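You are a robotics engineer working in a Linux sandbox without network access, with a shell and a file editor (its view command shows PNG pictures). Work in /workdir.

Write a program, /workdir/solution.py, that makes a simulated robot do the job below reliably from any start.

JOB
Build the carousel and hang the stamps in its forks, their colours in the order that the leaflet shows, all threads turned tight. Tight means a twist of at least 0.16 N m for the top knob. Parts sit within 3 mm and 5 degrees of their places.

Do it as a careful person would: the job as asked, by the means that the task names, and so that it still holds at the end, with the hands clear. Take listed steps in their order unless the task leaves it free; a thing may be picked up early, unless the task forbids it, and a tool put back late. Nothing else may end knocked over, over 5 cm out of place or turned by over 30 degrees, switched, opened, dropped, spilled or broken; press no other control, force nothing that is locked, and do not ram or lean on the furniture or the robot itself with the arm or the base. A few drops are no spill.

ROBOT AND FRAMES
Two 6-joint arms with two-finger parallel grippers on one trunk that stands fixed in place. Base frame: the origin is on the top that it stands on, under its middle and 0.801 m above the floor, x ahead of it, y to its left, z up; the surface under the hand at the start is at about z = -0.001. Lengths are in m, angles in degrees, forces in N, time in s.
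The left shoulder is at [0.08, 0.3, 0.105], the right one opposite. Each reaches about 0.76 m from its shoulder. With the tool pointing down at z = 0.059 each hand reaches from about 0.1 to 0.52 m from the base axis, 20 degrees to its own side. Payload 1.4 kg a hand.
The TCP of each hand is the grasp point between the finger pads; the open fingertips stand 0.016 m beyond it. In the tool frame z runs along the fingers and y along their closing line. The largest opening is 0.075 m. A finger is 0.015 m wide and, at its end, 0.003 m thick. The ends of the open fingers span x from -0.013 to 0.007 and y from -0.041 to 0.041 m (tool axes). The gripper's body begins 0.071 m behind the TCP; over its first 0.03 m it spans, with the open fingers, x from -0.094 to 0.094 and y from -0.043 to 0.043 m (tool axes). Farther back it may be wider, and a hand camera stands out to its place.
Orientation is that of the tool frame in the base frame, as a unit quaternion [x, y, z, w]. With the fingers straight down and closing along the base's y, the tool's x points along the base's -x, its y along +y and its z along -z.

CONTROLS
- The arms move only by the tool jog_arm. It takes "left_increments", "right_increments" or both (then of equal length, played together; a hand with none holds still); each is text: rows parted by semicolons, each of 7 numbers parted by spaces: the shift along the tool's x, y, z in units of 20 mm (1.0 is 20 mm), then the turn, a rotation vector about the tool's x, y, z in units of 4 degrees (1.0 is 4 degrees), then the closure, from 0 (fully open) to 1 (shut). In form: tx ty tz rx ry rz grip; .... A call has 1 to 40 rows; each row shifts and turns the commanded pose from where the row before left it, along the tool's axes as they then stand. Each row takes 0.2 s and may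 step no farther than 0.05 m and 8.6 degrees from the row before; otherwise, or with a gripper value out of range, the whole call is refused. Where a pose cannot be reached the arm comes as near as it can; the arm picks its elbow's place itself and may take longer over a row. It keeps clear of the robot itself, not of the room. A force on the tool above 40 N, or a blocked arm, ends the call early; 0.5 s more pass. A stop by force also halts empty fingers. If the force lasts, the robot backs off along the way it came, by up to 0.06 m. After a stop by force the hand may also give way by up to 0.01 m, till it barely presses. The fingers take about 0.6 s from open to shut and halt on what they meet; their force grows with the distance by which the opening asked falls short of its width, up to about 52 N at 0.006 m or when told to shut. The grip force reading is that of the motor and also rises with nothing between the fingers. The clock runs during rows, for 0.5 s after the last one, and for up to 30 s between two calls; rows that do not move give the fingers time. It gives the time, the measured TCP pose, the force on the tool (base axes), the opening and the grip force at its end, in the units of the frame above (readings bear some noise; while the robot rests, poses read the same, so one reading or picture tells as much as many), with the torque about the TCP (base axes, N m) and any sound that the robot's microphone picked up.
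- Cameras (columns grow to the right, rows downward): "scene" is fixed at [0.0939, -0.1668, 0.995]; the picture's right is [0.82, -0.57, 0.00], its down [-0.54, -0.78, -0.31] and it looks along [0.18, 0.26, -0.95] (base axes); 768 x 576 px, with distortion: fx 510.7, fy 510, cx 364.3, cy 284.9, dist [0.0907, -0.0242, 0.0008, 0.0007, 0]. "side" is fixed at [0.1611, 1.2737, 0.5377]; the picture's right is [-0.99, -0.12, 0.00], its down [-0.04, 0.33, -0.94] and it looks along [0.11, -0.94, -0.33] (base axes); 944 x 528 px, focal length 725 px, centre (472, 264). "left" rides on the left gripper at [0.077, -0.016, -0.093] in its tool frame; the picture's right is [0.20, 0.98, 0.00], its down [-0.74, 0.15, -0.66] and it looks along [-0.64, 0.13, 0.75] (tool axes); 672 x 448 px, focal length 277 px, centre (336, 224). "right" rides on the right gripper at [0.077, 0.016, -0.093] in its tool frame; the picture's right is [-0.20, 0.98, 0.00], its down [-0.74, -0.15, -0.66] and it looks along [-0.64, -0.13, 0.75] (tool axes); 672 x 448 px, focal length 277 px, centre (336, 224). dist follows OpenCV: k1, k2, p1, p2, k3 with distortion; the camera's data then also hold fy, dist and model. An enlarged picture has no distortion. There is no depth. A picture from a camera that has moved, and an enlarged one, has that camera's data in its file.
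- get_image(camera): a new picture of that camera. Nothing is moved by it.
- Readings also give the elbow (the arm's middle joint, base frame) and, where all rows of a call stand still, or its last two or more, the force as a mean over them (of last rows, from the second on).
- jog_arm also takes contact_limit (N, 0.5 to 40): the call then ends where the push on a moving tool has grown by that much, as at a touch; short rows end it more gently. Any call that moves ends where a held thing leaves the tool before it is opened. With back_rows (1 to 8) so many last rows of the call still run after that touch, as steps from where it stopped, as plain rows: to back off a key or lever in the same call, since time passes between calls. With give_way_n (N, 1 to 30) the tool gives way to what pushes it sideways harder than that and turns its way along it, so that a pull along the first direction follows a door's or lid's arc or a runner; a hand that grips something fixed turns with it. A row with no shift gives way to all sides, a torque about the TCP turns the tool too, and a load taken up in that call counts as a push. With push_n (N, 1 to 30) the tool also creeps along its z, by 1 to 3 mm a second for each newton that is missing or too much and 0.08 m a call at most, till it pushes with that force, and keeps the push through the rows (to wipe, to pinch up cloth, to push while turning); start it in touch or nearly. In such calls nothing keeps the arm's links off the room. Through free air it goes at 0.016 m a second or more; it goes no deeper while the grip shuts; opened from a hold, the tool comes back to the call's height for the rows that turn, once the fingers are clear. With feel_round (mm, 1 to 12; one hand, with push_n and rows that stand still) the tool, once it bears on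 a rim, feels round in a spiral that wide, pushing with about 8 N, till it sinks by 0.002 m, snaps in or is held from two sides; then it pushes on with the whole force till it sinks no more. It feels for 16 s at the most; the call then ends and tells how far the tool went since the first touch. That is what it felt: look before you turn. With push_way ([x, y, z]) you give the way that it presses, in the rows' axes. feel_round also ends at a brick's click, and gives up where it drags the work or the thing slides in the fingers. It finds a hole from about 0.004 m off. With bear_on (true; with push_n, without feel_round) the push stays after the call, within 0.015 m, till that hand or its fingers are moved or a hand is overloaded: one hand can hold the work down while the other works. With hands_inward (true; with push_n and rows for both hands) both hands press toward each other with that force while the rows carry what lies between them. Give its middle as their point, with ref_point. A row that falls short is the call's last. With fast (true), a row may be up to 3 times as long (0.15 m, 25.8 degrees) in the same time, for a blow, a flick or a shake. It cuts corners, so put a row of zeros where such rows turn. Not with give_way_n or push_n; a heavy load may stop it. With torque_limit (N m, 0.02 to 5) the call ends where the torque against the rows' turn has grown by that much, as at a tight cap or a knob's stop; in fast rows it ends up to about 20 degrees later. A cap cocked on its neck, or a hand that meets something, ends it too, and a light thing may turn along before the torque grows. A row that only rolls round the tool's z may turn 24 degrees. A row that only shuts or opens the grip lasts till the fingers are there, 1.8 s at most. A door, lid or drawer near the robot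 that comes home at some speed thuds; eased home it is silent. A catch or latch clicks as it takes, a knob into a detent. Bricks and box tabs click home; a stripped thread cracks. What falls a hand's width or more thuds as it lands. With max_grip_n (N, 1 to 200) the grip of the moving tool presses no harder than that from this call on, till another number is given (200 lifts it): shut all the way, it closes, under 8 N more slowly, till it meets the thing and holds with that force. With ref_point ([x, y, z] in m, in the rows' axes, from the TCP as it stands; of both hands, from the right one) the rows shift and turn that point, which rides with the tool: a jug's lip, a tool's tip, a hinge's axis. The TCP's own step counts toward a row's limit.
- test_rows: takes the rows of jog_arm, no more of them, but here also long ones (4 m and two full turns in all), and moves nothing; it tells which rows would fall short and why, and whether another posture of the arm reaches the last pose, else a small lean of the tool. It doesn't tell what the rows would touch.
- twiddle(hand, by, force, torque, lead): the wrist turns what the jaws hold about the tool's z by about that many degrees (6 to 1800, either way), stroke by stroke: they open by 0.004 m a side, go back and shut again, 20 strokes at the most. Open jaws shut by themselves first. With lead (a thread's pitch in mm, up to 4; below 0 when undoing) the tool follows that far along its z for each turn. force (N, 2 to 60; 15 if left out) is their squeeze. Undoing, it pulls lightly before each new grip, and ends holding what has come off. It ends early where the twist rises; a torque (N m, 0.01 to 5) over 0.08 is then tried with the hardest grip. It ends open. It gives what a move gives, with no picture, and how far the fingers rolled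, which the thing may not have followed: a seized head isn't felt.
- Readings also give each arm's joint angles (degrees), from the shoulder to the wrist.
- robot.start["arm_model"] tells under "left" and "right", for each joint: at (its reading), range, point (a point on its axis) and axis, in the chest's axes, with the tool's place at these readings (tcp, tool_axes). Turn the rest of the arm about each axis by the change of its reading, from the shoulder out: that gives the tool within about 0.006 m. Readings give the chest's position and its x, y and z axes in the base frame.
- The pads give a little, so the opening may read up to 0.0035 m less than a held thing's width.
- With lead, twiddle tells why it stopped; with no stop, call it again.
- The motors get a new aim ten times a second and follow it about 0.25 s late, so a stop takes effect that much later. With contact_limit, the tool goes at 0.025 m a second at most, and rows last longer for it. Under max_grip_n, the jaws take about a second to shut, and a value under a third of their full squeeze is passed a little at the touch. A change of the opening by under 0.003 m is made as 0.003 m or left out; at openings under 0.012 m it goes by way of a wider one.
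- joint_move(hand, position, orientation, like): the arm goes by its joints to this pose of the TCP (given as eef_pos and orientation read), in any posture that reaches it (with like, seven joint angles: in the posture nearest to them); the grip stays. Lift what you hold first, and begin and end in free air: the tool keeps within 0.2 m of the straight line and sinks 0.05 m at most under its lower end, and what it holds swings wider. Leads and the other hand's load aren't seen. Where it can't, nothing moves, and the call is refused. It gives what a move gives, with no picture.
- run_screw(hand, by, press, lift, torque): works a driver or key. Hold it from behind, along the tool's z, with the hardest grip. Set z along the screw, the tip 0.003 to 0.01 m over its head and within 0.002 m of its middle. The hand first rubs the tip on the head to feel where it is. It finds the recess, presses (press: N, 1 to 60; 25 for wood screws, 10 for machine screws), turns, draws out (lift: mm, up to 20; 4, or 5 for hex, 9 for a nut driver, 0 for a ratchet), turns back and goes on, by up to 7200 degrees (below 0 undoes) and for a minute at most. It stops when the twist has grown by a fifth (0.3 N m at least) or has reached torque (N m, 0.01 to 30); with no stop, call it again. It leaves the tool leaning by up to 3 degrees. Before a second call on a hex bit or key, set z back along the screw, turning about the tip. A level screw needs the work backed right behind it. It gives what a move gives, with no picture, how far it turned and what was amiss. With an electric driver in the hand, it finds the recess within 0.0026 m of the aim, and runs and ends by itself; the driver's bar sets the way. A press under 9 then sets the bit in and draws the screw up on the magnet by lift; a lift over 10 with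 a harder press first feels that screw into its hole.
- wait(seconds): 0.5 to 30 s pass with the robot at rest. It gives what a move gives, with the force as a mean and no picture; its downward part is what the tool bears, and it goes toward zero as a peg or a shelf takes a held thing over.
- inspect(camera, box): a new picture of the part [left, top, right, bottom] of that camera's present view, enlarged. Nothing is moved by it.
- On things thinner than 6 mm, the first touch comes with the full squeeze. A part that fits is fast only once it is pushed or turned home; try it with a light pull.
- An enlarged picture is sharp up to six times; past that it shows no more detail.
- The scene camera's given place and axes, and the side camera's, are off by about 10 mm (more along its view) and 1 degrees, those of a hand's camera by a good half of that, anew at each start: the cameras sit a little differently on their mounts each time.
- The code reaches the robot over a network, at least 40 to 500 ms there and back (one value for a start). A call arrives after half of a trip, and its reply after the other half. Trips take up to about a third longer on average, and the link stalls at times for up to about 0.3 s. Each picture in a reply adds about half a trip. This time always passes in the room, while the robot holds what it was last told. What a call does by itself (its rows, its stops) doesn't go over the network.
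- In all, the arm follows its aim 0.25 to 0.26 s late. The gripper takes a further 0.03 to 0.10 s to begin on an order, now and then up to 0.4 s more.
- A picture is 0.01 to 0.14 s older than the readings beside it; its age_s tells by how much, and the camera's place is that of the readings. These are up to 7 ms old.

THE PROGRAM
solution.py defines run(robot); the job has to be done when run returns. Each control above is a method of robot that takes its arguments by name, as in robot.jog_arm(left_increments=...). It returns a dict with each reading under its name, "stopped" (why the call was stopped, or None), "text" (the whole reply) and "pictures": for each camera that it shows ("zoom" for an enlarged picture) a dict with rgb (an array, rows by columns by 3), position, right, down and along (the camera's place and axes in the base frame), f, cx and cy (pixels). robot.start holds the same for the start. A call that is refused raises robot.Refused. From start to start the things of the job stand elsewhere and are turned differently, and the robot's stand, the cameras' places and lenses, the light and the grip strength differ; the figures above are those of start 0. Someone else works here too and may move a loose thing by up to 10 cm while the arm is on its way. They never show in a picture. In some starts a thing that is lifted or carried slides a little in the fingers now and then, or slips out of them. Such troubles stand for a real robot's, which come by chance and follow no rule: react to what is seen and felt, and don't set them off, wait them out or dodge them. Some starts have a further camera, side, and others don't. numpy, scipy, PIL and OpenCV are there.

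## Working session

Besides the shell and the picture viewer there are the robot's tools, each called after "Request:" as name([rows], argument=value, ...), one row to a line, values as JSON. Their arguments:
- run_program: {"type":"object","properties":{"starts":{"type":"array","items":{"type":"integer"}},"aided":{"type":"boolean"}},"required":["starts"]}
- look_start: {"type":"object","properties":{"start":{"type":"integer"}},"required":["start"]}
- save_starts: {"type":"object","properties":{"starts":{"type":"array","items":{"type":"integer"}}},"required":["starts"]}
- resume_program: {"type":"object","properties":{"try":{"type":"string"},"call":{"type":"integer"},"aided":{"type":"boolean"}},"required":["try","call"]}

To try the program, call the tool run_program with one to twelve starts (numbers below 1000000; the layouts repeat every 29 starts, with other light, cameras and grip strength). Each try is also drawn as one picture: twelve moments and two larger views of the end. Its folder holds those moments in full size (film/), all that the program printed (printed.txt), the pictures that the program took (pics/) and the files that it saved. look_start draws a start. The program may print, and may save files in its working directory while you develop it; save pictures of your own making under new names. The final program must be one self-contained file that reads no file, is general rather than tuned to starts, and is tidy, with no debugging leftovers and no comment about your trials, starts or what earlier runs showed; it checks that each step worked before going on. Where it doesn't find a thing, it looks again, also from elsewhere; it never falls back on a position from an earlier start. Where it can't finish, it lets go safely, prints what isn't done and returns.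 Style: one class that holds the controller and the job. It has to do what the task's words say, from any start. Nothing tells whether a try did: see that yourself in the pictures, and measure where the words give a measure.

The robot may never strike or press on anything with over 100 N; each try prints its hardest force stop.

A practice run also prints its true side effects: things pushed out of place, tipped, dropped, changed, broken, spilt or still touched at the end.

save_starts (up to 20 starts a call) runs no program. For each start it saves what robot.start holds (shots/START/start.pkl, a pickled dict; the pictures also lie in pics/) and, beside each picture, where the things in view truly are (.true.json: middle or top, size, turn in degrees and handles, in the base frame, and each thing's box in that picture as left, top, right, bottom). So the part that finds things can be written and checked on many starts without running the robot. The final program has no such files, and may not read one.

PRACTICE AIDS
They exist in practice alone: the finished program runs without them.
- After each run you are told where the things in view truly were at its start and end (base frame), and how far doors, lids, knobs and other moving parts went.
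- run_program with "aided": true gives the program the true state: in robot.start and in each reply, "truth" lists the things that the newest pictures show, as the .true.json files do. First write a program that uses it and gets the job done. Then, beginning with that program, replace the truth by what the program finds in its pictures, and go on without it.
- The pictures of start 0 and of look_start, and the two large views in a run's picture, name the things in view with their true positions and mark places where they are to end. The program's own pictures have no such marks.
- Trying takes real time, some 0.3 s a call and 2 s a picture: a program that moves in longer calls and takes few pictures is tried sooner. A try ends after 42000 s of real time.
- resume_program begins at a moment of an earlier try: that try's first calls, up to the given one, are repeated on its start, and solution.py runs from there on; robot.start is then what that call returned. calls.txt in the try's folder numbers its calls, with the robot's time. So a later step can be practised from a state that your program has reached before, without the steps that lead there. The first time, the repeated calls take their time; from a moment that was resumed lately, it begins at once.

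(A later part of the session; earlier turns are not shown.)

```bash
cd /workdir && cat src/22_search.py
```

```text
# ------------------------------------------------------------- finding things

def tones_of(rgb):
    return np.log(np.asarray(rgb, np.float32) + 12)


def balanced_tones(view):
    """The view's colours, with the light's strength and cast judged from the wooden top."""
    pixels = view.rgb[::8, ::8].reshape(-1, 3)
    red, green, blue = tones_of(pixels).T
    wooden = (np.abs(red - green - 0.17) < 0.11) & (np.abs(green - blue - 0.3) < 0.13)
    gain = WOOD / np.median(pixels[wooden], 0) if wooden.sum() > 100 else 1
    return tones_of(cv2.GaussianBlur(view.rgb, (0, 0), 0.8) * gain)


def studied(view):
    view.tones, view.edges = balanced_tones(view), {}
    return view


def colour_distance(tones, paint):
    """How unlike a paint the tones are: a squared distance in units of the usual spread."""
    wanted = tones_of(PAINTS[paint])
    grey, chroma = unit(np.ones(3)), hue_of(wanted)
    axes = np.array([grey / 0.7, unit(chroma) / (0.08 + 0.2 * norm(chroma)),
                     np.cross(grey, unit(chroma)) / (0.06 + 0.08 * norm(chroma))], np.float32)
    return np.square((tones - wanted) @ axes.T) @ np.ones(3, np.float32)


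def level_map(view, height, step):
    """A grid of places on a level, and the tones that the view has there."""
    ticks = np.arange(-1.2 * view.radius, 1.2 * view.radius, step)
    middle = on_level(view, project(view, view.aim), height)
    places = middle + np.stack(np.meshgrid(ticks, ticks, 0), -1)[:, :, 0]
    pixels = project(view, places)
    tones = sample(view.tones, pixels)
    tones[~in_frame(view, pixels)] = tones_of(WOOD)
    return places, tones


def uneven_places(view):
    """The places that are perhaps, likely and surely not flat wood.

    At a board's edge both hue and shade change, unlike at a shadow's.
    """
    def slope(image):
        return norm(np.gradient(cv2.GaussianBlur(image, (0, 0), 1.3), axis=(0, 1)), axis=(0, 3))

    places, tones = level_map(view, BOARD / 2, 2 * MM)
    edges = np.minimum(slope(tones) / 0.03, slope(hue_of(tones)) / 0.006)
    other = (norm(hue_of(tones - tones_of(WOOD)), axis=2) > 0.17) | ~in_frame(view, project(view, places))
    return [places[other | (edges > level)] for level in (1.1, 1.5, 1.9)]


def patches(paint, size, tones):
    """How clearly each place of a map is the middle of a round patch of a paint."""
    like = np.exp(-0.5 * colour_distance(tones, paint))
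    return 25 * (cv2.GaussianBlur(like, (0, 0), 0.55 * size) - cv2.GaussianBlur(like, (0, 0), 1.3 * size))


def bores(tones):
    """How clearly each place of a map in millimetres is a tube's end: dark within an even ring."""
    light, radii = tones.mean(2), np.hypot(*np.mgrid[-8:9, -8:9])
    ring = np.uint8(np.abs(radii - 6.55) < 0.75)
    low, high = cv2.erode(light, ring), cv2.dilate(light, ring)
    return (low - cv2.dilate(light, np.uint8(radii < 2.3))) / (high - low + 0.15)


def spots(views, height, step, clearness):
    """The places on a level that stand out in a map of the views, the clearest first, with their views."""
    found, aims = [], np.array([view.aim[:2] for view in views])
    for own, view in enumerate(views):
        places, tones = level_map(view, height, step)
        levels = clearness(tones)
        peaks = (levels >= cv2.dilate(levels, np.ones((7, 7)))) & (levels > 1)
        for level, place in zip(levels[peaks], places[peaks]):
            distances = norm(aims - place[:2], axis=1)
            if distances[own] < distances.min() + 0.02:
                found.append((level, view, place))
    return [spot[1:] for spot in sorted(found, key=lambda spot: -spot[0])]


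@lru_cache(maxsize=None)
def resting_poses(kind, fallen):
    """The poses in which a thing can stand, or lie, on a level top."""
    poses = []
    for axis, angle in KINDS[kind].falls if fallen else [(X, 0)]:
        pose = turn(axis, angle)
        cloud = apply(pose, shape_of(kind).cloud)
        period = 360 if angle % 180 else KINDS[kind].period or 1
        step = min(12, np.degrees(10 * MM / np.ptp(cloud[:, :2], axis=0).max()))
        poses += [shift(-cloud[:, 2].min() * UP) @ turn(UP, yaw) @ pose
                  for yaw in np.arange(0, period, step)]
    return poses


def set_down(kind, pose):
    """The pose shifted till the thing touches the level z = 0, with its middle over the origin."""
    shape = shape_of(kind)
    return shift(-np.r_[apply(pose, shape.middle)[:2], apply(pose, shape.cloud)[:, 2].min()]) @ pose


def nearest_rest(kind, pose):
    """The pose into which a thing settles when it is set down."""
    ups = [apply(pose @ turn(UP, yaw), turn(axis, angle)[2, :3]) - pose[:3, 3]
           for axis, angle in [(X, 0)] + KINDS[kind].falls for yaw in range(0, 360, KINDS[kind].period or 2)]
    up = max(ups, key=lambda way: way[2])
    return set_down(kind, turn(np.cross(up, UP), np.degrees(np.arccos(min(up[2], 1)))) @ pose)


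def grounded(view, kind, pose):
    """The pose, shifted along the line of sight if it lies below the work top or over a board."""
    lowest = apply(pose, shape_of(kind).cloud)[:, 2].min()
    sight = apply(pose, shape_of(kind).middle) - view.eye
    return shift(sight * (np.clip(lowest, 0, BOARD) - lowest) / sight[2]) @ pose


def propped(kind, match):
    """The best match near a poor one, for a thing that may rest aslant on something."""
    view, middle = match.view, shape_of(kind).middle
    tip = partial(turn, about=apply(match.pose, middle))
    poses = [grounded(view, kind, tip(heading(way), tilt) @ tip(UP, spin) @ match.pose)
             for tilt, way, spin in product((8, 16, 24), range(0, 360, 30), (0, -6, 6))]
    match = best_match(view, guise(kind, match.pose), poses, (), [0.006] * 3 + [5] * 3, middle)
    match.view = view
    return match


def has_sheen(view, pose):
    """Whether the picture shows a lying tube's grey band, which ends on all four sides."""
    def tone(along, across):
        points = crest + MM * np.array(list(product(along, across))) @ [axis, aside]
        return np.median(sample(view.tones, project(view, points)[None])[0], 0)

    axis, length, width = pose[:3, 2], range(4, 68, 6), range(-3, 4)
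    aside = unit(np.cross(axis, view.eye - pose[:3, 3]))
    crest = pose[:3, 3] + 0.009 * unit(np.cross(aside, axis) + UP)
    band = tone(length, width)
    steps = np.array([tone(length, [-9]), tone(length, [9]), tone([-4], width), tone([72], width)]) - band
    contrasts = norm(hue_of(steps), axis=1) + 0.14 * np.abs(steps.mean(1))
    return bool(norm(hue_of(band)) < 0.11 < contrasts.min())


def has_its_paint(view, thing, pose, screens=()):
    """Whether the picture shows the thing's colour where the pose puts it; None if that is hidden."""
    skin = shape_of(thing.kind).skin[::3]
    points = apply(pose, skin[:, 0])
    front = points = points[(skin[:, 1] @ pose[:3, :3].T * unit(view.eye - points)).sum(1) > 0.4]
    for body, margin in [((thing.kind, pose), -0.12 * MM)] + [(body, MM) for body in screens]:
        points = points[~hidden(points, view.eye, *body, margin)]
    pixels = project(view, points)
    pixels = pixels[in_frame(view, pixels)]
    if len(pixels) < 4 + 0.3 * len(front):
        return None
    if thing.kind in FORKS or thing.kind == "tube":
        return not is_lying(pose) or has_sheen(view, pose)
    tone = np.median(sample(view.tones, pixels[None])[0], 0)
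    rivals = STAMP_PAINTS if "stamp" in thing.kind else [thing.paint]
    least = min(colour_distance(tone, paint) for paint in rivals)
    return bool(colour_distance(tone, thing.paint) <= min(least, 12))


def search(views, thing, fallen, allowed):
    """The matches for a loose thing in the views, at places that the test allows."""
    kind, shape, found = KINDS[thing.kind], shape_of(thing.kind), []
    if thing.kind == "tube" and not fallen:
        leads = spots(views, TUBE + BOARD / 2, MM, bores)
    else:
        step = min(kind.radius / 3, 0.005)
        leads = spots(views, BOARD / 2 + (0.011 if fallen else kind.spot), step,
                      partial(patches, thing.paint, kind.radius / step))
    for view, place in [lead for lead in leads if allowed(lead[1])][:20 if thing.paint in GREYS else 6]:
        guesses = []
        for rest in resting_poses(thing.kind, fallen):
            spot = apply(rest, kind.spot * UP)
            guess = shift(on_level(view, project(view, place), spot[2] + BOARD / 2) - spot) @ rest
            if in_frame(view, project(view, apply(guess, shape.cloud[::9]))).mean() > 0.85:
                guesses.append(rough_match(view, guise(thing.kind, guess), guess, (), 0.008 + kind.radius / 2))
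        for score, guess in sorted(guesses, key=lambda pair: -pair[0])[:2]:
            if score > 0.45:
                match = fine_match(view, guise(thing.kind, guess), guess, (), RESTING, shape.middle)
                match.view = view
                if allowed(apply(match.pose, kind.spot * UP)) and has_its_paint(view, thing, match.pose):
                    found.append(match)
    return found


# -------------------------------------------------------------------- leaflet

def sheet_frame(points):
    """The leaning sheet among the points: x to its right, y up it, z towards the reader."""
    points = points[(np.abs(points - (0.6, 0, 0.28)) < (0.35, 0.7, 0.17)).all(1)]
    rng, members = np.random.default_rng(0), points[:0]
    for _ in range(400 if len(points) > 30 else 0):
        a, b, c = rng.choice(points, 3, replace=False)
        normal = unit(np.cross(b - a, c - a))
        near = points[np.abs((points - a) @ normal) < 4 * MM]
        if 0.25 < abs(normal[2]) < 0.75 and len(near) > len(members):
            members = near
    if len(members) < 30:
        return None
    frame = shift(np.percentile(members, (3, 97), axis=0).mean(0))
    normal = np.linalg.svd(members - members.mean(0), full_matrices=False)[2][2]
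    normal *= np.sign(normal[2])
    right = unit(np.cross(UP, normal))
    frame[:3, :3] = np.c_[right, np.cross(normal, right), normal]
    return shift(normal * (normal @ (members.mean(0) - frame[:3, 3]))) @ frame


def flattened(view, frame, half, step):
    """The tones of a square of the sheet, row 0 lowest, with the paper's colour evened out."""
    ticks = np.arange(-half, half, step)
    grid = np.dstack([*np.meshgrid(ticks, ticks), np.zeros((len(ticks),) * 2)])
    pixels = project(view, apply(frame, grid))
    rgb, shown = sample(view.rgb, pixels).astype(float), in_frame(view, pixels)
    rgb[~shown] = paper = np.percentile(rgb[shown], 75, axis=0) if shown.any() else PAPER
    return tones_of(rgb * PAPER / paper)


def dark_drawings(view, frame):
    """The frames of the sheet's darkest drawings; the view from above is among them."""
    tones = flattened(view, frame, 0.24, 2 * MM)
    dark = np.exp(-0.25 * colour_distance(tones, "bottle green"))
    blob = cv2.GaussianBlur(dark, (0, 0), 7) - cv2.GaussianBlur(dark, (0, 0), 16)
    rows, columns = np.nonzero((blob >= cv2.dilate(blob, np.ones((25, 25)))) & (blob > 0.02))
    order = np.argsort(-blob[rows, columns])[:5]
    return [frame @ shift((2 * MM * columns[k] - 0.24, 2 * MM * rows[k] - 0.24, 0)) for k in order]


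def read_plan(view, frame):
    """Each wheel's colours, anticlockwise, if the drawing there is the view from above."""
    tones = flattened(view, frame, 0.065, 0.5 * MM)
    distances = np.array([colour_distance(tones, paint) for paint in STAMP_PAINTS])
    bright = [paint not in ("black", "white") for paint in STAMP_PAINTS]
    heads = np.max([cv2.GaussianBlur(np.exp(-0.3 * one), (0, 0), 5) for one in distances[bright]], 0)
    middle, reach, best = len(heads) // 2, 26, (0, None)
    for scale in np.arange(0.3, 0.56, 0.01) / (0.5 * MM):
        rings, sums = [], []
        for name, count in FORKS.items():
            angles = np.radians(np.arange(0, 360, 2).reshape(count, -1).T)
            ring = np.round(scale * FORK_RADIUS[name] * np.dstack([np.sin(angles), np.cos(angles)]))
            rings.append(ring.astype(int) + middle - reach)
            sums.append(np.array([sum(heads[r:r + 2 * reach, c:c + 2 * reach] for r, c in places)
                                  for places in rings[-1]]))
        total = sum(part.max(0) for part in sums)
        at = np.unravel_index(total.argmax(), total.shape)
        if total[at] > best[0]:
            best = total[at], np.vstack([ring[part[:, at[0], at[1]].argmax()] + at
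                                         for ring, part in zip(rings, sums)])
    if best[1] is None:
        return None
    costs = np.array([np.median(distances[:, r - 4:r + 5, c - 4:c + 5], (1, 2)) for r, c in best[1]])
    places, paints = linear_sum_assignment(costs)
    if costs[places, paints].max() > 9:
        return None
    names = iter(np.array(list(STAMP_PAINTS))[paints].tolist())
    return {name: [next(names) for _ in range(count)] for name, count in FORKS.items()}


# ------------------------------------------------------------------ obstacles

def planes_of(corners, pose):
    return np.unique(ConvexHull(apply(pose, corners * MM)).equations.round(6), axis=0)


def robot_fixtures(pose):
    """The arms' bases and the camera's mast."""
    mast = np.vstack([lathe((30, 0), sides=8), lathe((30, 700), sides=8) - 300 * X])
    bases = [block((-41, 41), (-105, 105), (-105, -52)) + arm_base(hand) / MM for hand in SIDE]
    return [planes_of(part, pose) for part in bases + [mast, lathe((55, 0), (50, 70), sides=12)]]


def desk_fixtures(drawing):
    """The leaflet on its riser, the machines beside it and the shelf, from the drawing's frame."""
    edge = apply(drawing, (0.125 - drawing[2, 3]) / drawing[2, 1] * Y)
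    pose = shift(edge * (1, 1, 0)) @ turn(UP, bearing(-drawing[:3, 2]))
    sheet = np.array([(x, y, z) for x, z in ((0, 125), (175, 430), (250, 125)) for y in (-120, 310)])
    riser = [block((-29, 250), (-154, 350), (125, 141)), block((-29, 250), (-154, -135), (0, 141)),
             block((-29, 250), (332, 350), (0, 141))]
    machines = [block((5, 400), (-900, -154), (0, 110)), block((-10, 400), (350, 900), (0, 45))]
    shelf = [block((160, 400), (-900, 900), (0, 500)), block((-30, 400), (-900, 900), (500, 800))]
    return [planes_of(part, pose) for part in [sheet] + riser + machines + shelf]


def distance_to(fixtures, points):
    return np.min([(points @ planes[:, :3].T + planes[:, 3]).max(-1) for planes in fixtures], 0)


def row_of_balls(start, end, radius, count):
    return np.c_[np.linspace(start, end, count), np.full(count, radius)]


@lru_cache(maxsize=64)
def gripper_balls(hand, opening):
    """Balls, as rows of centre and radius, that cover the gripper and its camera."""
    rows = [row_of_balls((0.087, -0.018 * SIDE[hand], -0.104), 0 * X, 0.019, 1),
            row_of_balls((0, 0, -0.125), (0.075, -0.016 * SIDE[hand], -0.108), 0.009, 6),
            row_of_balls((-0.044, 0, -0.105), (-0.044, 0, -0.185), 0.032, 4)]
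    for y in (-0.034, -0.012, 0.012, 0.034):
        rows.append(row_of_balls((-0.08, y, -0.077), (-0.006, y, -0.077), 0.018, 5))
    for side in (1, -1):
        cloud = shape_of(side).cloud + side * opening / 2 * Y
        near = cloud[:, 2] > -0.02
        points = np.vstack([thinned(cloud[near], 6 * MM), thinned(cloud[~near], 15 * MM),
                            cloud[ConvexHull(cloud).vertices]])
        rows.append(np.c_[points, np.full(len(points), -FINGER_LEEWAY)])
    return np.vstack(rows)


def moved_balls(pose, balls):
    return np.c_[apply(pose, balls[:, :3]), balls[:, 3]]


def link_balls(frames):
    """Balls that cover an arm: those of its base and upper arm, and those of the rest."""
    places = frames[:, :3, 3]
    near = [row_of_balls(places[0] - 0.07 * UP, places[1], 0.05, 3),
            row_of_balls(places[1], places[2], 0.042, 8)]
    bend = apply(frames[2], -0.06 * X)
    far = [row_of_balls(bend, places[3], 0.04, 8), row_of_balls(places[3], places[4], 0.038, 3),
           moved_balls(frames[4], row_of_balls(-0.04 * X, -0.072 * X, 0.036, 2))]
    return np.vstack(near), np.vstack(far)
```

```bash
cd /workdir && cat src/30_motion.py
```

```text
class CarouselBuilder:
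    """The controller and the job. A step that goes wrong raises RuntimeError and is tried anew."""

    def __init__(self, robot):
        self.robot, self.reply = robot, robot.start
        self.troubles = RuntimeError, ValueError, IndexError, cv2.error, robot.Refused
        self.arms = {}
        for hand in SIDE:
            mount = inv(self.told_pose(hand)) @ picture_pose(robot.start["pictures"][hand])
            self.arms[hand] = Record(aim=self.joints(hand), opening=FULL_OPENING,
                                     offsets=np.zeros(6), stand=np.eye(4), told_mount=mount,
                                     mount=mount, way_out=[], errand=parked(hand), setbacks=[])
        self.scene_error = np.eye(4)
        self.fixtures, self.floor, self.caution = robot_fixtures(np.eye(4)), 0.09, 0.045
        self.things, self.unseen, self.unchecked, self.order, self.tight = [], [], [], {}, False
        self.foot = self.new_thing("foot", "bottle green")

    def new_thing(self, kind, paint):
        name = f"{paint} stamp" if "stamp" in kind else kind
        thing = Record(number=len(self.things), name=name, kind=kind, paint=paint, pose=None,
                       grip=GRIPS.get(kind), holder=None, fork=None, doubtful=False, rounds=0, moves=0, misses=[])
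        self.things.append(thing)
        return thing

    # ------------------------------------------------------------- the arms' state

    def told_pose(self, hand):
        pose = shift(self.reply[hand + "_eef_pos"])
        pose[:3, :3] = Rotation.from_quat(self.reply[hand + "_orientation"]).as_matrix()
        return pose

    def joints(self, hand):
        return arm_joints(hand, self.told_pose(hand))

    def frames(self, hand, joints):
        return self.arms[hand].stand @ arm_frames(hand, joints + self.arms[hand].offsets)[0]

    def tool(self, hand):
        return self.frames(hand, self.joints(hand))[-1]

    def joints_for(self, hand, tool):
        return arm_joints(hand, inv(self.arms[hand].stand) @ tool) - self.arms[hand].offsets

    def width(self, hand):
        return self.reply[hand + "_width"]

    def load(self, hand):
        return next((thing for thing in self.things if thing.holder == hand), None)

    # ----------------------------------------------------------- the things' state

    def frame_of(self, holder):
        """The pose of what holds a thing: a hand, another thing or, with None, the work top."""
        if holder is None:
            return np.eye(4)
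        return self.tool(holder) if isinstance(holder, str) else self.pose_of(holder)

    def pose_of(self, thing):
        return self.frame_of(thing.holder) @ thing.pose

    def height_of(self, thing):
        return (self.pose_of(thing) - self.foot.pose)[2, 3]

    def put(self, thing, holder, pose):
        """Note where a thing is and what holds it."""
        thing.holder, thing.pose = holder, inv(self.frame_of(holder)) @ pose

    def known(self):
        return [thing for thing in self.things if thing.pose is not None]

    def part(self, kind):
        return next(thing for thing in self.things if thing.kind == kind)

    def held_by(self, holder):
        return [thing for thing in self.things if thing.holder == holder]

    def fitted(self):
        return [thing for thing in self.things if isinstance(thing.holder, Record)]

    def loose(self):
        return [thing for thing in self.held_by(None) if thing is not self.foot]

    @contextmanager
    def supposing(self, thing, holder, pose):
        """Take a thing to be elsewhere for a moment."""
        before = thing.holder, thing.pose
        self.put(thing, holder, pose)
        try:
            yield
        finally:
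            thing.holder, thing.pose = before

    # ------------------------------------------------------------------ clearance

    def obstacles(self, hand, without=(), working=False):
        """What a hand has to keep clear of.

        At work the other arm makes way, and the fingers may go down to the top.
        """
        clouds = [apply(self.pose_of(thing), shape_of(thing.kind).cloud) for thing in self.known()
                  if thing.holder != hand and thing not in without]
        frames = self.frames(OTHER[hand], parked(OTHER[hand]) if working else self.joints(OTHER[hand]))
        near, far = link_balls(frames)
        gripper = moved_balls(frames[-1], gripper_balls(OTHER[hand], self.arms[OTHER[hand]].opening))
        balls = np.vstack([near, far, gripper[gripper[:, 3] > 0], gripper[gripper[:, 3] < 0][::12]])
        return Record(tree=cKDTree(np.vstack(clouds + [-UP])), balls=balls,
                      floors=(BOARD, -1) if working else (self.floor, self.floor))

    def clearance(self, hand, joints, obstacles, opening=None, load=None):
        """The least gap between an arm in a posture, with its load, and anything else."""
        frames = self.frames(hand, joints)
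        if opening is None:
            opening = load.grip.width if load else self.arms[hand].opening
        balls = gripper_balls(hand, opening)
        if load:
            points = apply(load.pose, shape_of(load.kind).cloud[::7])
            balls = np.vstack([balls, np.c_[points, np.zeros(len(points))]])
        near, far = link_balls(frames)
        balls = np.vstack([far, moved_balls(frames[-1], balls)])
        centres, radii = balls[:, :3], balls[:, 3]
        own = (cdist(centres, near[:, :3]) - near[:, 3]).min(1) + 0.004
        own[:len(far)] = 1
        others = np.min([obstacles.tree.query(centres, eps=0.1, distance_upper_bound=0.06 + self.caution)[0],
                         (cdist(centres, obstacles.balls[:, :3]) - obstacles.balls[:, 3]).min(1) - 0.01,
                         distance_to(self.fixtures, centres)], 0)
        height = centres[:, 2] - np.where(radii > 0, *obstacles.floors)
        return (np.min([own, others - self.caution, height], 0) - radii).min()

    def route(self, hand, goal, margin=MARGIN):
        """Postures that lead clear of everything to the goal, or None."""
        load, obstacles = self.load(hand), self.obstacles(hand)
        nodes = [self.joints(hand), goal]
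        ends = [(end, self.clearance(hand, end, obstacles, load=load)) for end in nodes]
        for end in nodes[:2]:
            tool = self.frames(hand, end)[-1]
            back = -heading(bearing(-tool[:3, 0]))
            for away, up in ((0, 0.04), (0, 0.1), (0.05, 0.05), (0.1, 0.03), (0.1, 0.12), (0, 0.18)):
                nodes.append(self.joints_for(hand, shift(away * back + up * UP) @ tool))
        for outward, shape in product(-np.linspace(nodes[0][0], goal[0], 3), WAYPOINTS):
            nodes.append(posture(hand, outward, *shape))
        nodes = nodes[:2] + [np.clip(node, *(JOINT_RANGE + (4, -4)).T) for node in nodes[2:]]

        @lru_cache(maxsize=None)
        def free(i, j):
            share, length = 0, travel(nodes[i], nodes[j]) + 1e-6
            while share < 1:
                joints = nodes[i] + share * (nodes[j] - nodes[i])
                needed = min([margin] + [gap - 1.5 * MM + margin * travel(end, joints) / 0.075
                                         for end, gap in ends])
                spare = self.clearance(hand, joints, obstacles, load=load) - needed
                if spare < 0:
                    return False
                share += np.clip(0.7 * spare, 0.008, 0.03) / length
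            return True

        lengths = np.array([[travel(a, b) + 0.03 for b in nodes] for a in nodes])
        while True:
            way, before = [1], dijkstra(lengths, indices=0, return_predecessors=True)[1]
            if before[1] < 0:
                return None
            while way[0]:
                way.insert(0, before[way[0]])
            legs, postures = list(zip(way, way[1:])), [nodes[k] for k in way[1:]]
            passed = next((k for k, leg in enumerate(legs) if not free(*leg)), len(legs))
            if passed == len(legs):
                passed = self.permitted(hand, postures)
            if passed == len(legs):
                return postures
            lengths[legs[passed]] = lengths[legs[passed][::-1]] = np.inf

    def test(self, hand, postures):
        """What the robot has to say against going through the postures."""
        arm = self.arms[hand]
        steps = steps_through(hand, [arm.aim, *postures])
        return self.robot.test_rows(**increments(hand, steps, arm.opening))["text"]

    def permitted(self, hand, postures):
        """How many of the postures an arm gets to, as the robot keeps clear of itself."""
        count, starts = 40 // len(postures), [self.arms[hand].aim] + postures
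        aims = np.vstack([np.linspace(a, b, count + 1)[1:] for a, b in zip(starts, postures)])
        short = re.search(r"fall short: row (\d+)", self.test(hand, aims))
        return (int(short[1]) - 1) // count if short else len(postures)

    def reaches(self, hand, joints):
        """Whether the robot lets an arm stand in a posture, which it is asked where that is near it."""
        place = self.frames(hand, joints)[-1, :3, 3]
        return place[0] > 0.23 or "no clear posture" not in self.test(hand, joints + np.outer((0, 1), SAG))

    def dislike(self, hand, joints):
        """The cost of postures near those in which something has gone wrong."""
        return sum((3 * np.exp(-(travel(joints, other) / 0.07) ** 2) for other in self.arms[hand].setbacks),
                   np.zeros(joints.shape[:-1]))

    # --------------------------------------------------------------------- motion

    def play(self, hand, postures, stride=0.035):
        """Move through the postures, by about stride a row. Tell whether the move was completed."""
        arm, steps, completed = self.arms[hand], [], True
        for goal in postures:
            count = max(travel(arm.aim, goal) / stride, 1)
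            while True:
                leg = steps_through(hand, np.linspace(arm.aim, goal, round(count) + 1))
                if norm(leg[:, :3], axis=1).max() < 0.048 and norm(leg[:, 3:], axis=1).max() < 8.3:
                    break
                count = 1.15 * count + 1
            steps, arm.aim = [*steps, *leg], goal
        while steps and completed:
            self.reply = self.robot.jog_arm(**increments(hand, steps[:40], arm.opening))
            steps, completed = steps[40:], not (self.reply["stopped"] or "out of reach" in self.reply["text"])
        if not completed:
            arm.aim = self.joints(hand)
        thing = self.load(hand)
        if thing and not self.holds(hand, thing):
            self.release(hand)
            raise RuntimeError(f"the {thing.name} slipped out of the fingers")
        return completed

    def back_out(self, hand):
        """Leave a narrow place by the way that was noted on going in."""
        arm = self.arms[hand]
        while arm.way_out:
            self.glide(hand, arm.way_out.pop(0), 0.006)

    def go(self, hand, goal, opening=IDLE_OPENING):
        """Travel through free air to a posture, with the fingers so far open if they are empty."""
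        arm = self.arms[hand]
        self.back_out(hand)
        arm.errand = goal
        if not self.load(hand) and opening != arm.opening:
            if opening < arm.opening:
                self.set_opening(hand, opening)
            arm.opening = opening
        elif travel(arm.aim, goal) < 0.01:
            return
        postures = self.route(hand, goal) or self.route(hand, goal, MARGIN / 3)
        if postures is None:
            raise RuntimeError(f"the {hand} arm has no free way")
        if not self.play(hand, postures):
            raise RuntimeError(f"the {hand} arm was stopped on its way")
        self.settle(hand, 0.7)

    def rest(self, hand, berth=PARKING[0]):
        """Swing an arm out of the way, but not beyond the work top if it holds something."""
        self.go(hand, posture(hand, *(CARRYING if self.load(hand) else berth)))

    def park(self, berth=PARKING[0]):
        for hand in SIDE:
            self.rest(hand, berth)

    def glide(self, hand, goal, stride=0.008):
        """Move the tool straight to a pose. Tell whether the move was completed."""
        arm = self.arms[hand]
        start = self.frames(hand, arm.aim)[-1]
        step = offset(start, goal)
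        count = int(max(norm(step[:3]) / stride, norm(step[3:]) / 5)) + 1
        postures = [self.joints_for(hand, nudge(start, step * (k + 1) / count)) for k in range(count)]
        if min(map(joint_margin, postures)) < -1:
            raise RuntimeError(f"the {hand} arm cannot reach")
        return self.play(hand, postures)

    def steer(self, hand, goal, stride=0.008, slack=1):
        """Glide to a pose till the soft joints come to rest there. Tell whether they did."""
        for _ in range(4):
            if not self.glide(hand, goal, stride):
                return False
            self.settle(hand, 0.45)
            miss = offset(self.tool(hand), goal)
            if norm(miss / (MM, MM, 1.6 * MM, 1, 1, 1)) < slack:
                break
        return norm(miss[:3]) < 3 * MM

    def settle(self, hand, share):
        """Learn from where the joints have come to rest what they are truly aiming at."""
        arm = self.arms[hand]
        arm.aim = arm.aim + share * (self.joints(hand) - arm.aim)

    def set_opening(self, hand, opening):
        arm = self.arms[hand]
        arm.opening = opening
        self.play(hand, [arm.aim])

    def holds(self, hand, thing):
        return -0.007 < self.width(hand) - thing.grip.width < 0.009

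    def release(self, hand):
        """Open the fingers a little, and leave the load where it is."""
        thing = self.load(hand)
        if thing:
            self.put(thing, None, self.pose_of(thing))
            self.arms[hand].way_out = []
            self.set_opening(hand, max(thing.grip.width, self.width(hand)) + RELEASE)
```

```bash
cd /workdir && cat src/40_sense.py src/60_job.py
```

```text
    # -------------------------------------------------------------------- looking

    def camera_pose(self, camera, told=None):
        """Where a camera truly is, now or when it is told to be at a pose."""
        if camera not in SIDE:
            return self.scene_error @ picture_pose(self.robot.start["pictures"][camera])
        arm = self.arms[camera]
        joints = self.joints(camera) if told is None else arm_joints(camera, told @ inv(arm.told_mount))
        return self.frames(camera, joints)[-1] @ arm.mount

    def snap(self, camera, point, radius):
        """A new picture, enlarged to show a ball of that radius round the point."""
        whole = view_of(self.robot.start["pictures"][camera], self.camera_pose(camera))
        distance = max((point - whole.eye) @ whole.pose[:3, 2], 0.05)
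        share = whole.f * radius * norm(point - whole.eye) / distance ** 2 / whole.size[1]
        half = whole.size * np.clip(share, 1 / 12, 1 / 2)
        middle = np.clip(project(whole, point), half, whole.size - half)
        box = [round(edge) for edge in np.r_[middle - half, middle + half]]
        picture = self.robot.inspect(camera=camera, box=box)["pictures"]["zoom"]
        view = view_of(picture, self.camera_pose(camera, picture_pose(picture)))
        view.camera, view.told = camera, picture_pose(picture)
        view.aim, view.radius, view.distance = point, radius, distance
        return view

    def look(self, camera, point, radius):
        return studied(self.snap(camera, point, radius))

    def tiles(self):
        """The scene camera's views of the whole work top."""
        whole = view_of(self.robot.start["pictures"]["scene"], self.camera_pose("scene"))
        points = np.array(list(product((0.11, 0.38), np.linspace(-0.46, 0.58, 5), [0.03])))
        return [self.look("scene", point, 0.22) for point in points
                if in_frame(whole, project(whole, point), -60)]

    def allows(self, thing, place):
        """Whether a loose thing can be at a place, going by what else is known to be there."""
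        taken = [(apply(other.pose, KINDS[other.kind].spot * UP), 0.017) for other in self.known()
                 if other is not thing and other.holder is None]
        if thing.holder and not thing.doubtful:
            taken.append((self.foot.pose[:3, 3], 0.14))
        return (distance_to(self.fixtures, place) > 0
                and sum(norm((place - miss)[:2]) < 0.012 for miss in thing.misses) < 2
                and all(norm((place - spot)[:2]) > room for spot, room in taken))

    def sightings(self, thing, views):
        """Matches for a loose thing in closer views of the best leads: standing, lying, then aslant."""
        allowed, shape, poor = partial(self.allows, thing), shape_of(thing.kind), []
        for fallen in (False, True):
            checked = []
            for lead in best_first(search(views, thing, fallen, allowed)):
                place = apply(lead.pose, shape.middle)
                if lead.score < 0.3 or len(checked) == 3:
                    break
                if any(norm(place - other) < 0.02 for other in checked):
                    continue
                checked.append(place)
                close = [self.look(lead.view.camera, place, shape.size + 0.045)]
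                standing = search(close, thing, False, allowed)
                for match in standing:
                    match.score += 0.05
                matches = best_first(standing + search(close, thing, True, allowed))
                yield from matches
                poor += matches[:3]
        for match in best_first(propped(thing.kind, match) for match in best_first(poor)[:6]):
            if has_its_paint(match.view, thing, match.pose):
                yield match

    def find(self, thing, views):
        """Look for a loose thing in the views. Tell whether it was found."""
        for match in self.sightings(thing, views):
            if match.score > KINDS[thing.kind].sure:
                thing.holder, thing.doubtful = None, False
                thing.pose = grounded(match.view, thing.kind, match.pose)
                return True
        return False

    # ------------------------------------------------------------------ measuring

    def screens(self, view, thing):
        """The bodies that may hide a part of a thing in a view."""
        def cone(kind, pose):
            way = apply(pose, shape_of(kind).middle) - view.eye
            return unit(way), np.arcsin(min(shape_of(kind).size / norm(way), 1))

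        bodies = [(other.kind, self.pose_of(other)) for other in self.known() if other is not thing]
        for hand in SIDE:
            bodies += gripper_bodies(self.tool(hand), self.width(hand))
        axis, spread = cone(thing.kind, self.pose_of(thing))
        return [body for body in bodies
                if cone(*body)[0] @ axis > np.cos(cone(*body)[1] + spread)]

    def match(self, view, thing):
        """The best match of a thing in a view, near where it is believed to be.

        Where that is poor, a held thing may have swung in the fingers, and a wheel rocked on the rod.
        """
        def best_of(spins, swings, depths):
            poses = [shift(depth * unit(centre - view.eye)) @ turn(swing, norm(swing), centre)
                     @ turn(UP, spin, centre) @ pose for spin, swing, depth in product(spins, swings, depths)]
            return best_match(view, kind, poses, screens, doubt, pivot)

        pose, screens, held = self.pose_of(thing), self.screens(view, thing), isinstance(thing.holder, str)
        kind = thing.kind if held else guise(thing.kind, pose)
        if thing is self.foot and self.stack_height() > 2 * TUBE:
            kind, screens = "column", [body for body in screens if body[0] != "tube"]
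        pivot = UP * np.clip(apply(inv(pose), view.aim)[2], 0, 2 * shape_of(thing.kind).middle[2])
        centre, hinge = apply(pose, pivot), self.frame_of(thing.holder)[:3, 1]
        doubt = [0.004] * 3 + ([4, 4, 5] if held or is_aslant(pose) or thing.doubtful else [1, 1, 5])
        period = min(KINDS[thing.kind].period or 96 * is_lying(pose), 96)
        spins = sorted(range(-period // 2, period // 2 + 1, 3 if thing.kind in FORKS else 8), key=abs)
        if held:
            stages = [([0], np.outer((0, -6, 6, -13, 13), hinge), DEPTHS),
                      (spins, np.outer(sorted(range(-40, 41, 8), key=abs), hinge), [0])]
        elif thing.kind in FORKS:
            rocks = [0 * UP] + [ROCKING * heading(angle) for angle in range(0, 360, 60)]
            stages = [(spins, [0 * UP], DEPTHS), (spins[:7], rocks + offset(pose, upright(pose))[3:], [0])]
        else:
            stages = [(spins[:3], [0 * UP], DEPTHS)]
        best = Record(score=-1)
        for stage in stages:
            if best.score < CLEARLY_SEEN:
                best = best_first([best, best_of(*stage)])[0]
        best.thing, best.centre = thing, centre
        best.step = offset(pose @ shift(pivot), best.pose @ shift(pivot))
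        return best

    def measure(self, cameras, thing, parts, point, radius):
        """Set a thing's pose and the carousel's right by new pictures. Return what was seen.

        The first camera counts as true, the others only for how the things lie to each other.
        The carousel is judged by the given parts; it moves as one, but for the turn of its wheels.
        """
        views = [self.look(camera, point, radius) for camera in cameras]
        matches = [(k, self.match(view, one)) for k, view in enumerate(views)
                   for one in filter(None, [thing] + parts)]
        matches = [(k, match) for k, match in matches if match.score > SEEN]
        doubt = np.r_[[0.004, 0.004, 0.002, 0.3, 0.3, 0.001], [0.004] * 3 + [5] * 3,
                      [1e-6] * 3 + [1e-4] * 3, ([0.003] * 3 + [0.4] * 3) * (len(views) - 1)]
        weight = np.diag(doubt ** -2.0)
        wish = -weight[2] * self.foot.pose[2, 3] / 2
        for k, match in matches:
            chosen = np.zeros(len(doubt) // 6)
            chosen[[int(match.thing is thing), 2 + k]] = 1
            slopes = np.kron(chosen, leverage(match.centre - point))
            trust = blurred(match.weight, MATCH_DOUBT if match.thing in (thing, self.foot) else PLAY_ON_ROD)
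            weight, wish = weight + slopes.T @ trust @ slopes, wish + slopes.T @ trust @ match.step
        steps, seen = np.linalg.solve(weight, wish).reshape(-1, 6), []
        pose = thing and nudge(shift(point), steps[1]) @ shift(-point) @ self.pose_of(thing)
        self.foot.pose = shift(steps[0, :3]) @ self.foot.pose
        for _, match in matches:
            if match.thing not in seen:
                seen.append(match.thing)
                if match.thing in parts and match.thing.kind in FORKS:
                    match.thing.pose = nudge(match.thing.pose, np.r_[0, 0, 0, match.step[3:]])
        if thing:
            self.put(thing, thing.holder, pose)
        return seen

    # ---------------------------------------------------------------- calibration

    def see_fingertips(self, hand):
        """Where the hand's camera has the point between the open fingertips, and how surely."""
        tool = self.tool(hand)
        view = self.look(hand, apply(tool, FINGERTIPS), 0.042)
        guesses = [rough_match(view, "open jaws", shift(depth * view.pose[:3, 2]) @ tool, (), 0.018,
                               -0.014)[1] for depth in np.linspace(-0.015, 0.015, 7)]
        match = max((fine_match(view, "open jaws", guess, (), [0.005] * 3 + [0.5] * 3, FINGERTIPS, -0.014)
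                     for guess in guesses), key=lambda match: match.score)
        return match.score, apply(inv(view.pose) @ match.pose, FINGERTIPS)

    def viewpoints(self, hand, count):
        """Postures, as unlike each other as can be, from which a hand's camera sees the work."""
        rng, obstacles, choices = np.random.default_rng(0), self.obstacles(hand), []
        for _ in range(900):
            way, reach, height, tilt, roll, aside = rng.uniform((-75, 0.17, 0.14, -5, -55, -0.25),
                                                                (65, 0.45, 0.3, 55, 55, 0.25))
            place = arm_base(hand) * (1, 1, 0) + reach * heading(way * SIDE[hand]) + height * UP
            facing = bearing(self.foot.pose[:3, 3] + (0.15, aside, 0) - place)
            joints = self.joints_for(hand, tool_pose(place, facing, tilt, roll))
            if (place[0] < self.foot.pose[0, 3] + 0.01 and joint_margin(joints) > 6
                    and self.frames(hand, joints)[:, 2, 3].max() < 0.48
                    and self.clearance(hand, joints, obstacles) > MARGIN):
                choices.append(joints)
        chosen = choices[:1]
        while len(chosen) < min(count, len(choices)):
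            chosen.append(choices[cdist(choices, chosen).min(1).argmax()])
        tour = [self.joints(hand)]
        while chosen:
            tour.append(chosen.pop(np.argmin([travel(tour[-1], joints) for joints in chosen])))
        return tour[1:]

    def calibrate(self):
        """Find the errors of the arms and cameras, and make the work top the level z = 0."""
        self.scene_error = np.eye(4)
        for berth in PARKING:
            self.park(berth)
            views = self.tiles()
            if self.find(self.foot, views):
                break
        else:
            raise RuntimeError("the foot is nowhere to be seen")
        views += [self.snap("scene", self.foot.pose[:3, 3] + (0.2, aside, 0.24), 0.14)
                  for aside in (-0.12, 0.1)]
        tips = {}
        for hand, arm in self.arms.items():
            seen, arm.opening = [], FULL_OPENING
            for number, joints in enumerate(self.viewpoints(hand, 14)):
                postures = self.route(hand, joints)
                if postures and self.play(hand, postures):
                    view = self.snap(hand, apply(self.camera_pose(hand), 0.3 * UP), 1)
                    view.mount = arm.told_mount
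                    view.joints = arm_joints(hand, view.told @ inv(view.mount))
                    views.append(view)
                if number % 3 == 0:
                    seen.append(self.see_fingertips(hand))
            clearest = sorted(seen, key=lambda pair: -pair[0])[:3]
            tips[hand] = arm.told_mount, np.median([point for _, point in clearest], 0)
            self.park()
        errors, points = adjust(views, tips)
        self.scene_error = views[0].pose @ inv(views[0].told)
        foot = self.scene_error @ self.foot.pose
        level = levelling(foot, [view for view in views if in_frame(view, project(view, foot[:3, 3]))])
        self.scene_error, self.fixtures = level @ self.scene_error, robot_fixtures(level)
        for hand, arm in self.arms.items():
            mount, arm.offsets, base = errors[hand].reshape(3, 6)
            arm.mount, arm.stand = nudge(arm.told_mount, mount), level @ stand_of(hand, base)
        self.foot.pose = shift((level @ foot)[:3, 3])
        return apply(level, points)

    def read_leaflet(self, points):
        """The colours for each wheel, from the leaflet's view from above."""
        sheet = sheet_frame(points)
        if sheet is None:
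            raise RuntimeError("the leaflet is nowhere to be seen")
        for camera in ("scene", "right", "left"):
            if camera in SIDE:
                outward = SIDE[camera] * bearing(sheet[:3, 3] - arm_base(camera))
                self.go(camera, posture(camera, outward, 0.2, 0.3, 65), FULL_OPENING)
            for drawing in dark_drawings(self.snap(camera, sheet[:3, 3], 0.22), sheet):
                plan = read_plan(self.snap(camera, drawing[:3, 3], 0.075), drawing)
                if plan:
                    self.fixtures += desk_fixtures(drawing)
                    return plan
        raise RuntimeError("the leaflet cannot be read")

    # --------------------------------------------------------------------- the job

    def prepare(self):
        """Calibrate, read the leaflet and find the kit."""
        self.order = self.read_leaflet(self.calibrate())
        for wheel, colours in self.order.items():
            for colour in colours:
                self.new_thing(wheel.replace("wheel", "stamp"), colour)
        for kind, paint in PARTS:
            self.new_thing(kind, paint)
        self.take_stock()

    def shows(self, view, thing):
        """Whether a view shows a thing where it is believed to be; None if that place is hidden."""
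        match = self.match(view, thing)
        painted = has_its_paint(view, thing, match.pose, self.screens(view, thing))
        return painted and bool(match.score > SEEN)

    def find_turn(self, view, wheel):
        """Turn the belief about a wheel till it, with its stamps, agrees best with a view."""
        def merit(angle):
            with self.supposing(wheel, self.foot, self.pose_of(wheel) @ turn(UP, angle)):
                guesses = [(thing, *rough_match(view, thing.kind, self.pose_of(thing), (), 0.004))
                           for thing in [wheel] + self.held_by(wheel)]
            return sum(score * (1 + bool(has_its_paint(view, thing, pose))) for thing, score, pose in guesses) \
                + 0.1 * (abs(angle) < 20)

        wheel.pose = upright(wheel.pose) @ turn(UP, max(range(-180, 180, 3), key=merit))

    def review_carousel(self):
        """Find the carousel and the turn of its wheels anew. Return what seems gone from it."""
        wheels = [thing for thing in self.fitted() if thing.kind in FORKS]
        for _ in range(2):
            middle = apply(self.foot.pose, 0.1 * UP)
            view = self.look("scene", middle, 0.125)
            for wheel in wheels:
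                self.find_turn(view, wheel)
            if self.measure(["scene"], None, [self.foot] + wheels, middle, 0.125) or not self.find(self.foot, self.tiles()):
                break
            self.foot.pose = shift(self.foot.pose[:3, 3] * (1, 1, 0))
        return [thing for thing in self.fitted() if (thing.doubtful and not self.shows(view, thing))
                or ("stamp" in thing.kind and self.shows(view, thing) is False)]

    def outlooks(self):
        """Sets of views of the work top: the scene camera's, then those of the hands' cameras."""
        for berth in PARKING:
            self.park(berth)
            yield self.tiles()
        for hand, outward in product(SIDE, (55, 20, -15, -50)):
            self.rest(OTHER[hand])
            postures = [posture(hand, outward, *shape) for shape in OUTLOOKS]
            joints = next((joints for joints in postures if self.route(hand, joints)
                           and self.clearance(hand, joints, self.obstacles(hand)) > 0.03), None)
            if joints is not None and not self.load(hand):
                self.go(hand, joints, FULL_OPENING)
                yield [self.look(hand, arm_base(hand) * (1, 1, 0) + reach * heading(outward * SIDE[hand]), 0.15)
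                       for reach in (0.2, 0.33, 0.48)]

    def take_stock(self):
        """Find the carousel and all loose things anew.

        A thing that is hidden counts as being where it was last seen, unless it was missed there.
        """
        self.park()
        before = {thing.number: thing.pose for thing in self.known()
                  if not (thing.holder or thing.misses) and thing.pose[2, 3] < BOARD + PEGS}
        sought = self.loose() + self.review_carousel()
        for thing in self.loose():
            thing.pose = None
        for views in self.outlooks():
            sought = [thing for thing in sought if not self.find(thing, views)]
            for thing in list(sought):
                pose = before.get(thing.number)
                if pose is not None and self.allows(thing, apply(pose, KINDS[thing.kind].spot * UP)):
                    thing.pose = pose
                    sought.remove(thing)
            if all(thing.holder and not thing.doubtful for thing in sought):
                break
        self.unseen, self.floor, self.caution = sought, PEGS, 0
        self.unchecked = sorted(self.known(), key=lambda thing: not is_lying(thing.pose))

    def steps_left(self):
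        steps = list(STEPS)
        for thing in self.fitted():
            steps.remove(thing.kind)
        return steps

    def fit_one(self, kind):
        """Take the next action that brings a thing of a kind nearer to its place."""
        things = [thing for thing in self.known() if thing.kind == kind and thing not in self.fitted()]
        loads = list(filter(None, map(self.load, SIDE)))
        if not things:
            raise RuntimeError(f"a {kind} is nowhere to be seen")
        plans = [self.plan(thing, self.goals(thing)) for thing in loads or things if thing in things]
        plan = min(filter(None, plans), key=lambda plan: plan.cost, default=None)
        if plan is None:
            moved = any(self.set_aside(thing, thing in things) for thing in loads or things)
            if not (moved or any(map(self.make_room, loads or things))):
                raise RuntimeError(f"the {things[0].name} cannot be brought to its place")
        elif plan.goal.spin:
            spins = [int(np.clip(plan.goal.spin, -most, most)) for most in (90, 60, 30)]
            if not any(self.lead_round(self.held_by(plan.goal.wheel), spin) for spin in spins):
                raise RuntimeError(f"the {plan.goal.wheel.name} cannot be turned")
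        elif not loads:
            self.pick(plan)
        elif kind in STACK:
            self.slide_on(plan.thing, plan.goal)
        else:
            self.hang(plan.thing, plan.goal)

    def settle_doubt(self, thing):
        """Look again at a part on the rod, or set a hanging stamp straight."""
        if thing.kind in STACK:
            for hand in SIDE:
                self.watch(hand, apply(self.foot.pose, ROD_TOP * UP))
            self.confirm_on_rod(list(SIDE), thing)
        elif not self.lead_round([thing], 0):
            thing.doubtful = False

    def tidy_up(self):
        """Set aside a thing that lies or would get out of reach. Tell whether there was one."""
        while self.unchecked and not any(map(self.load, SIDE)):
            thing = self.unchecked.pop(0)
            if thing not in self.loose() or thing.kind in FORKS or thing.moves > 3:
                continue
            if is_lying(thing.pose) or not self.stays_in_reach(thing):
                thing.moves += 1
                if self.set_aside(thing):
                    self.unchecked.insert(0, thing)
                    return True
        return False

    def act(self):
        """Take the next action. Tell whether there was anything left to do."""
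        doubtful = [thing for thing in self.fitted() if thing.doubtful]
        if not self.order:
            self.prepare()
        elif doubtful:
            self.settle_doubt(doubtful[0])
        elif self.part("knob") in self.fitted() and not self.tight:
            self.screw_down()
        elif not self.steps_left():
            return False
        elif not self.tidy_up():
            self.fit_one(self.steps_left()[0])
        return True

    def build(self):
        """Work through the leaflet's steps. Take stock after anything that goes wrong, and at the end."""
        actions, unsure = Counter(), False
        while max(actions.values(), default=0) < PATIENCE:
            actions[len(self.steps_left())] += 1
            try:
                if unsure and self.order:
                    self.take_stock()
                busy = self.act()
                if unsure and not busy:
                    return
                unsure = not busy
            except self.troubles as trouble:
                print(f"Looking again: {trouble}.")
                unsure = True
                for arm in self.arms.values():
                    arm.setbacks.append(arm.errand)

    def finish(self):
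        """Put down what is still held, move the hands clear and tell what is not done."""
        for hand in SIDE:
            with suppress(*self.troubles):
                if self.load(hand):
                    self.set_aside(self.load(hand))
            with suppress(*self.troubles):
                self.rest(hand)
        undone = [f"{count} x {kind} not fitted" for kind, count in Counter(self.steps_left()).items()]
        undone += [f"the {thing.name} is not surely in its place" for thing in self.fitted()
                   if thing.doubtful or thing in self.unseen]
        undone += ["the knob is not tight"] * (not self.tight)
        print("Not done: " + "; ".join(undone) + "." if undone else "The carousel is built and filled.")


def run(robot):
    builder = CarouselBuilder(robot)
    builder.build()
    builder.finish()
```

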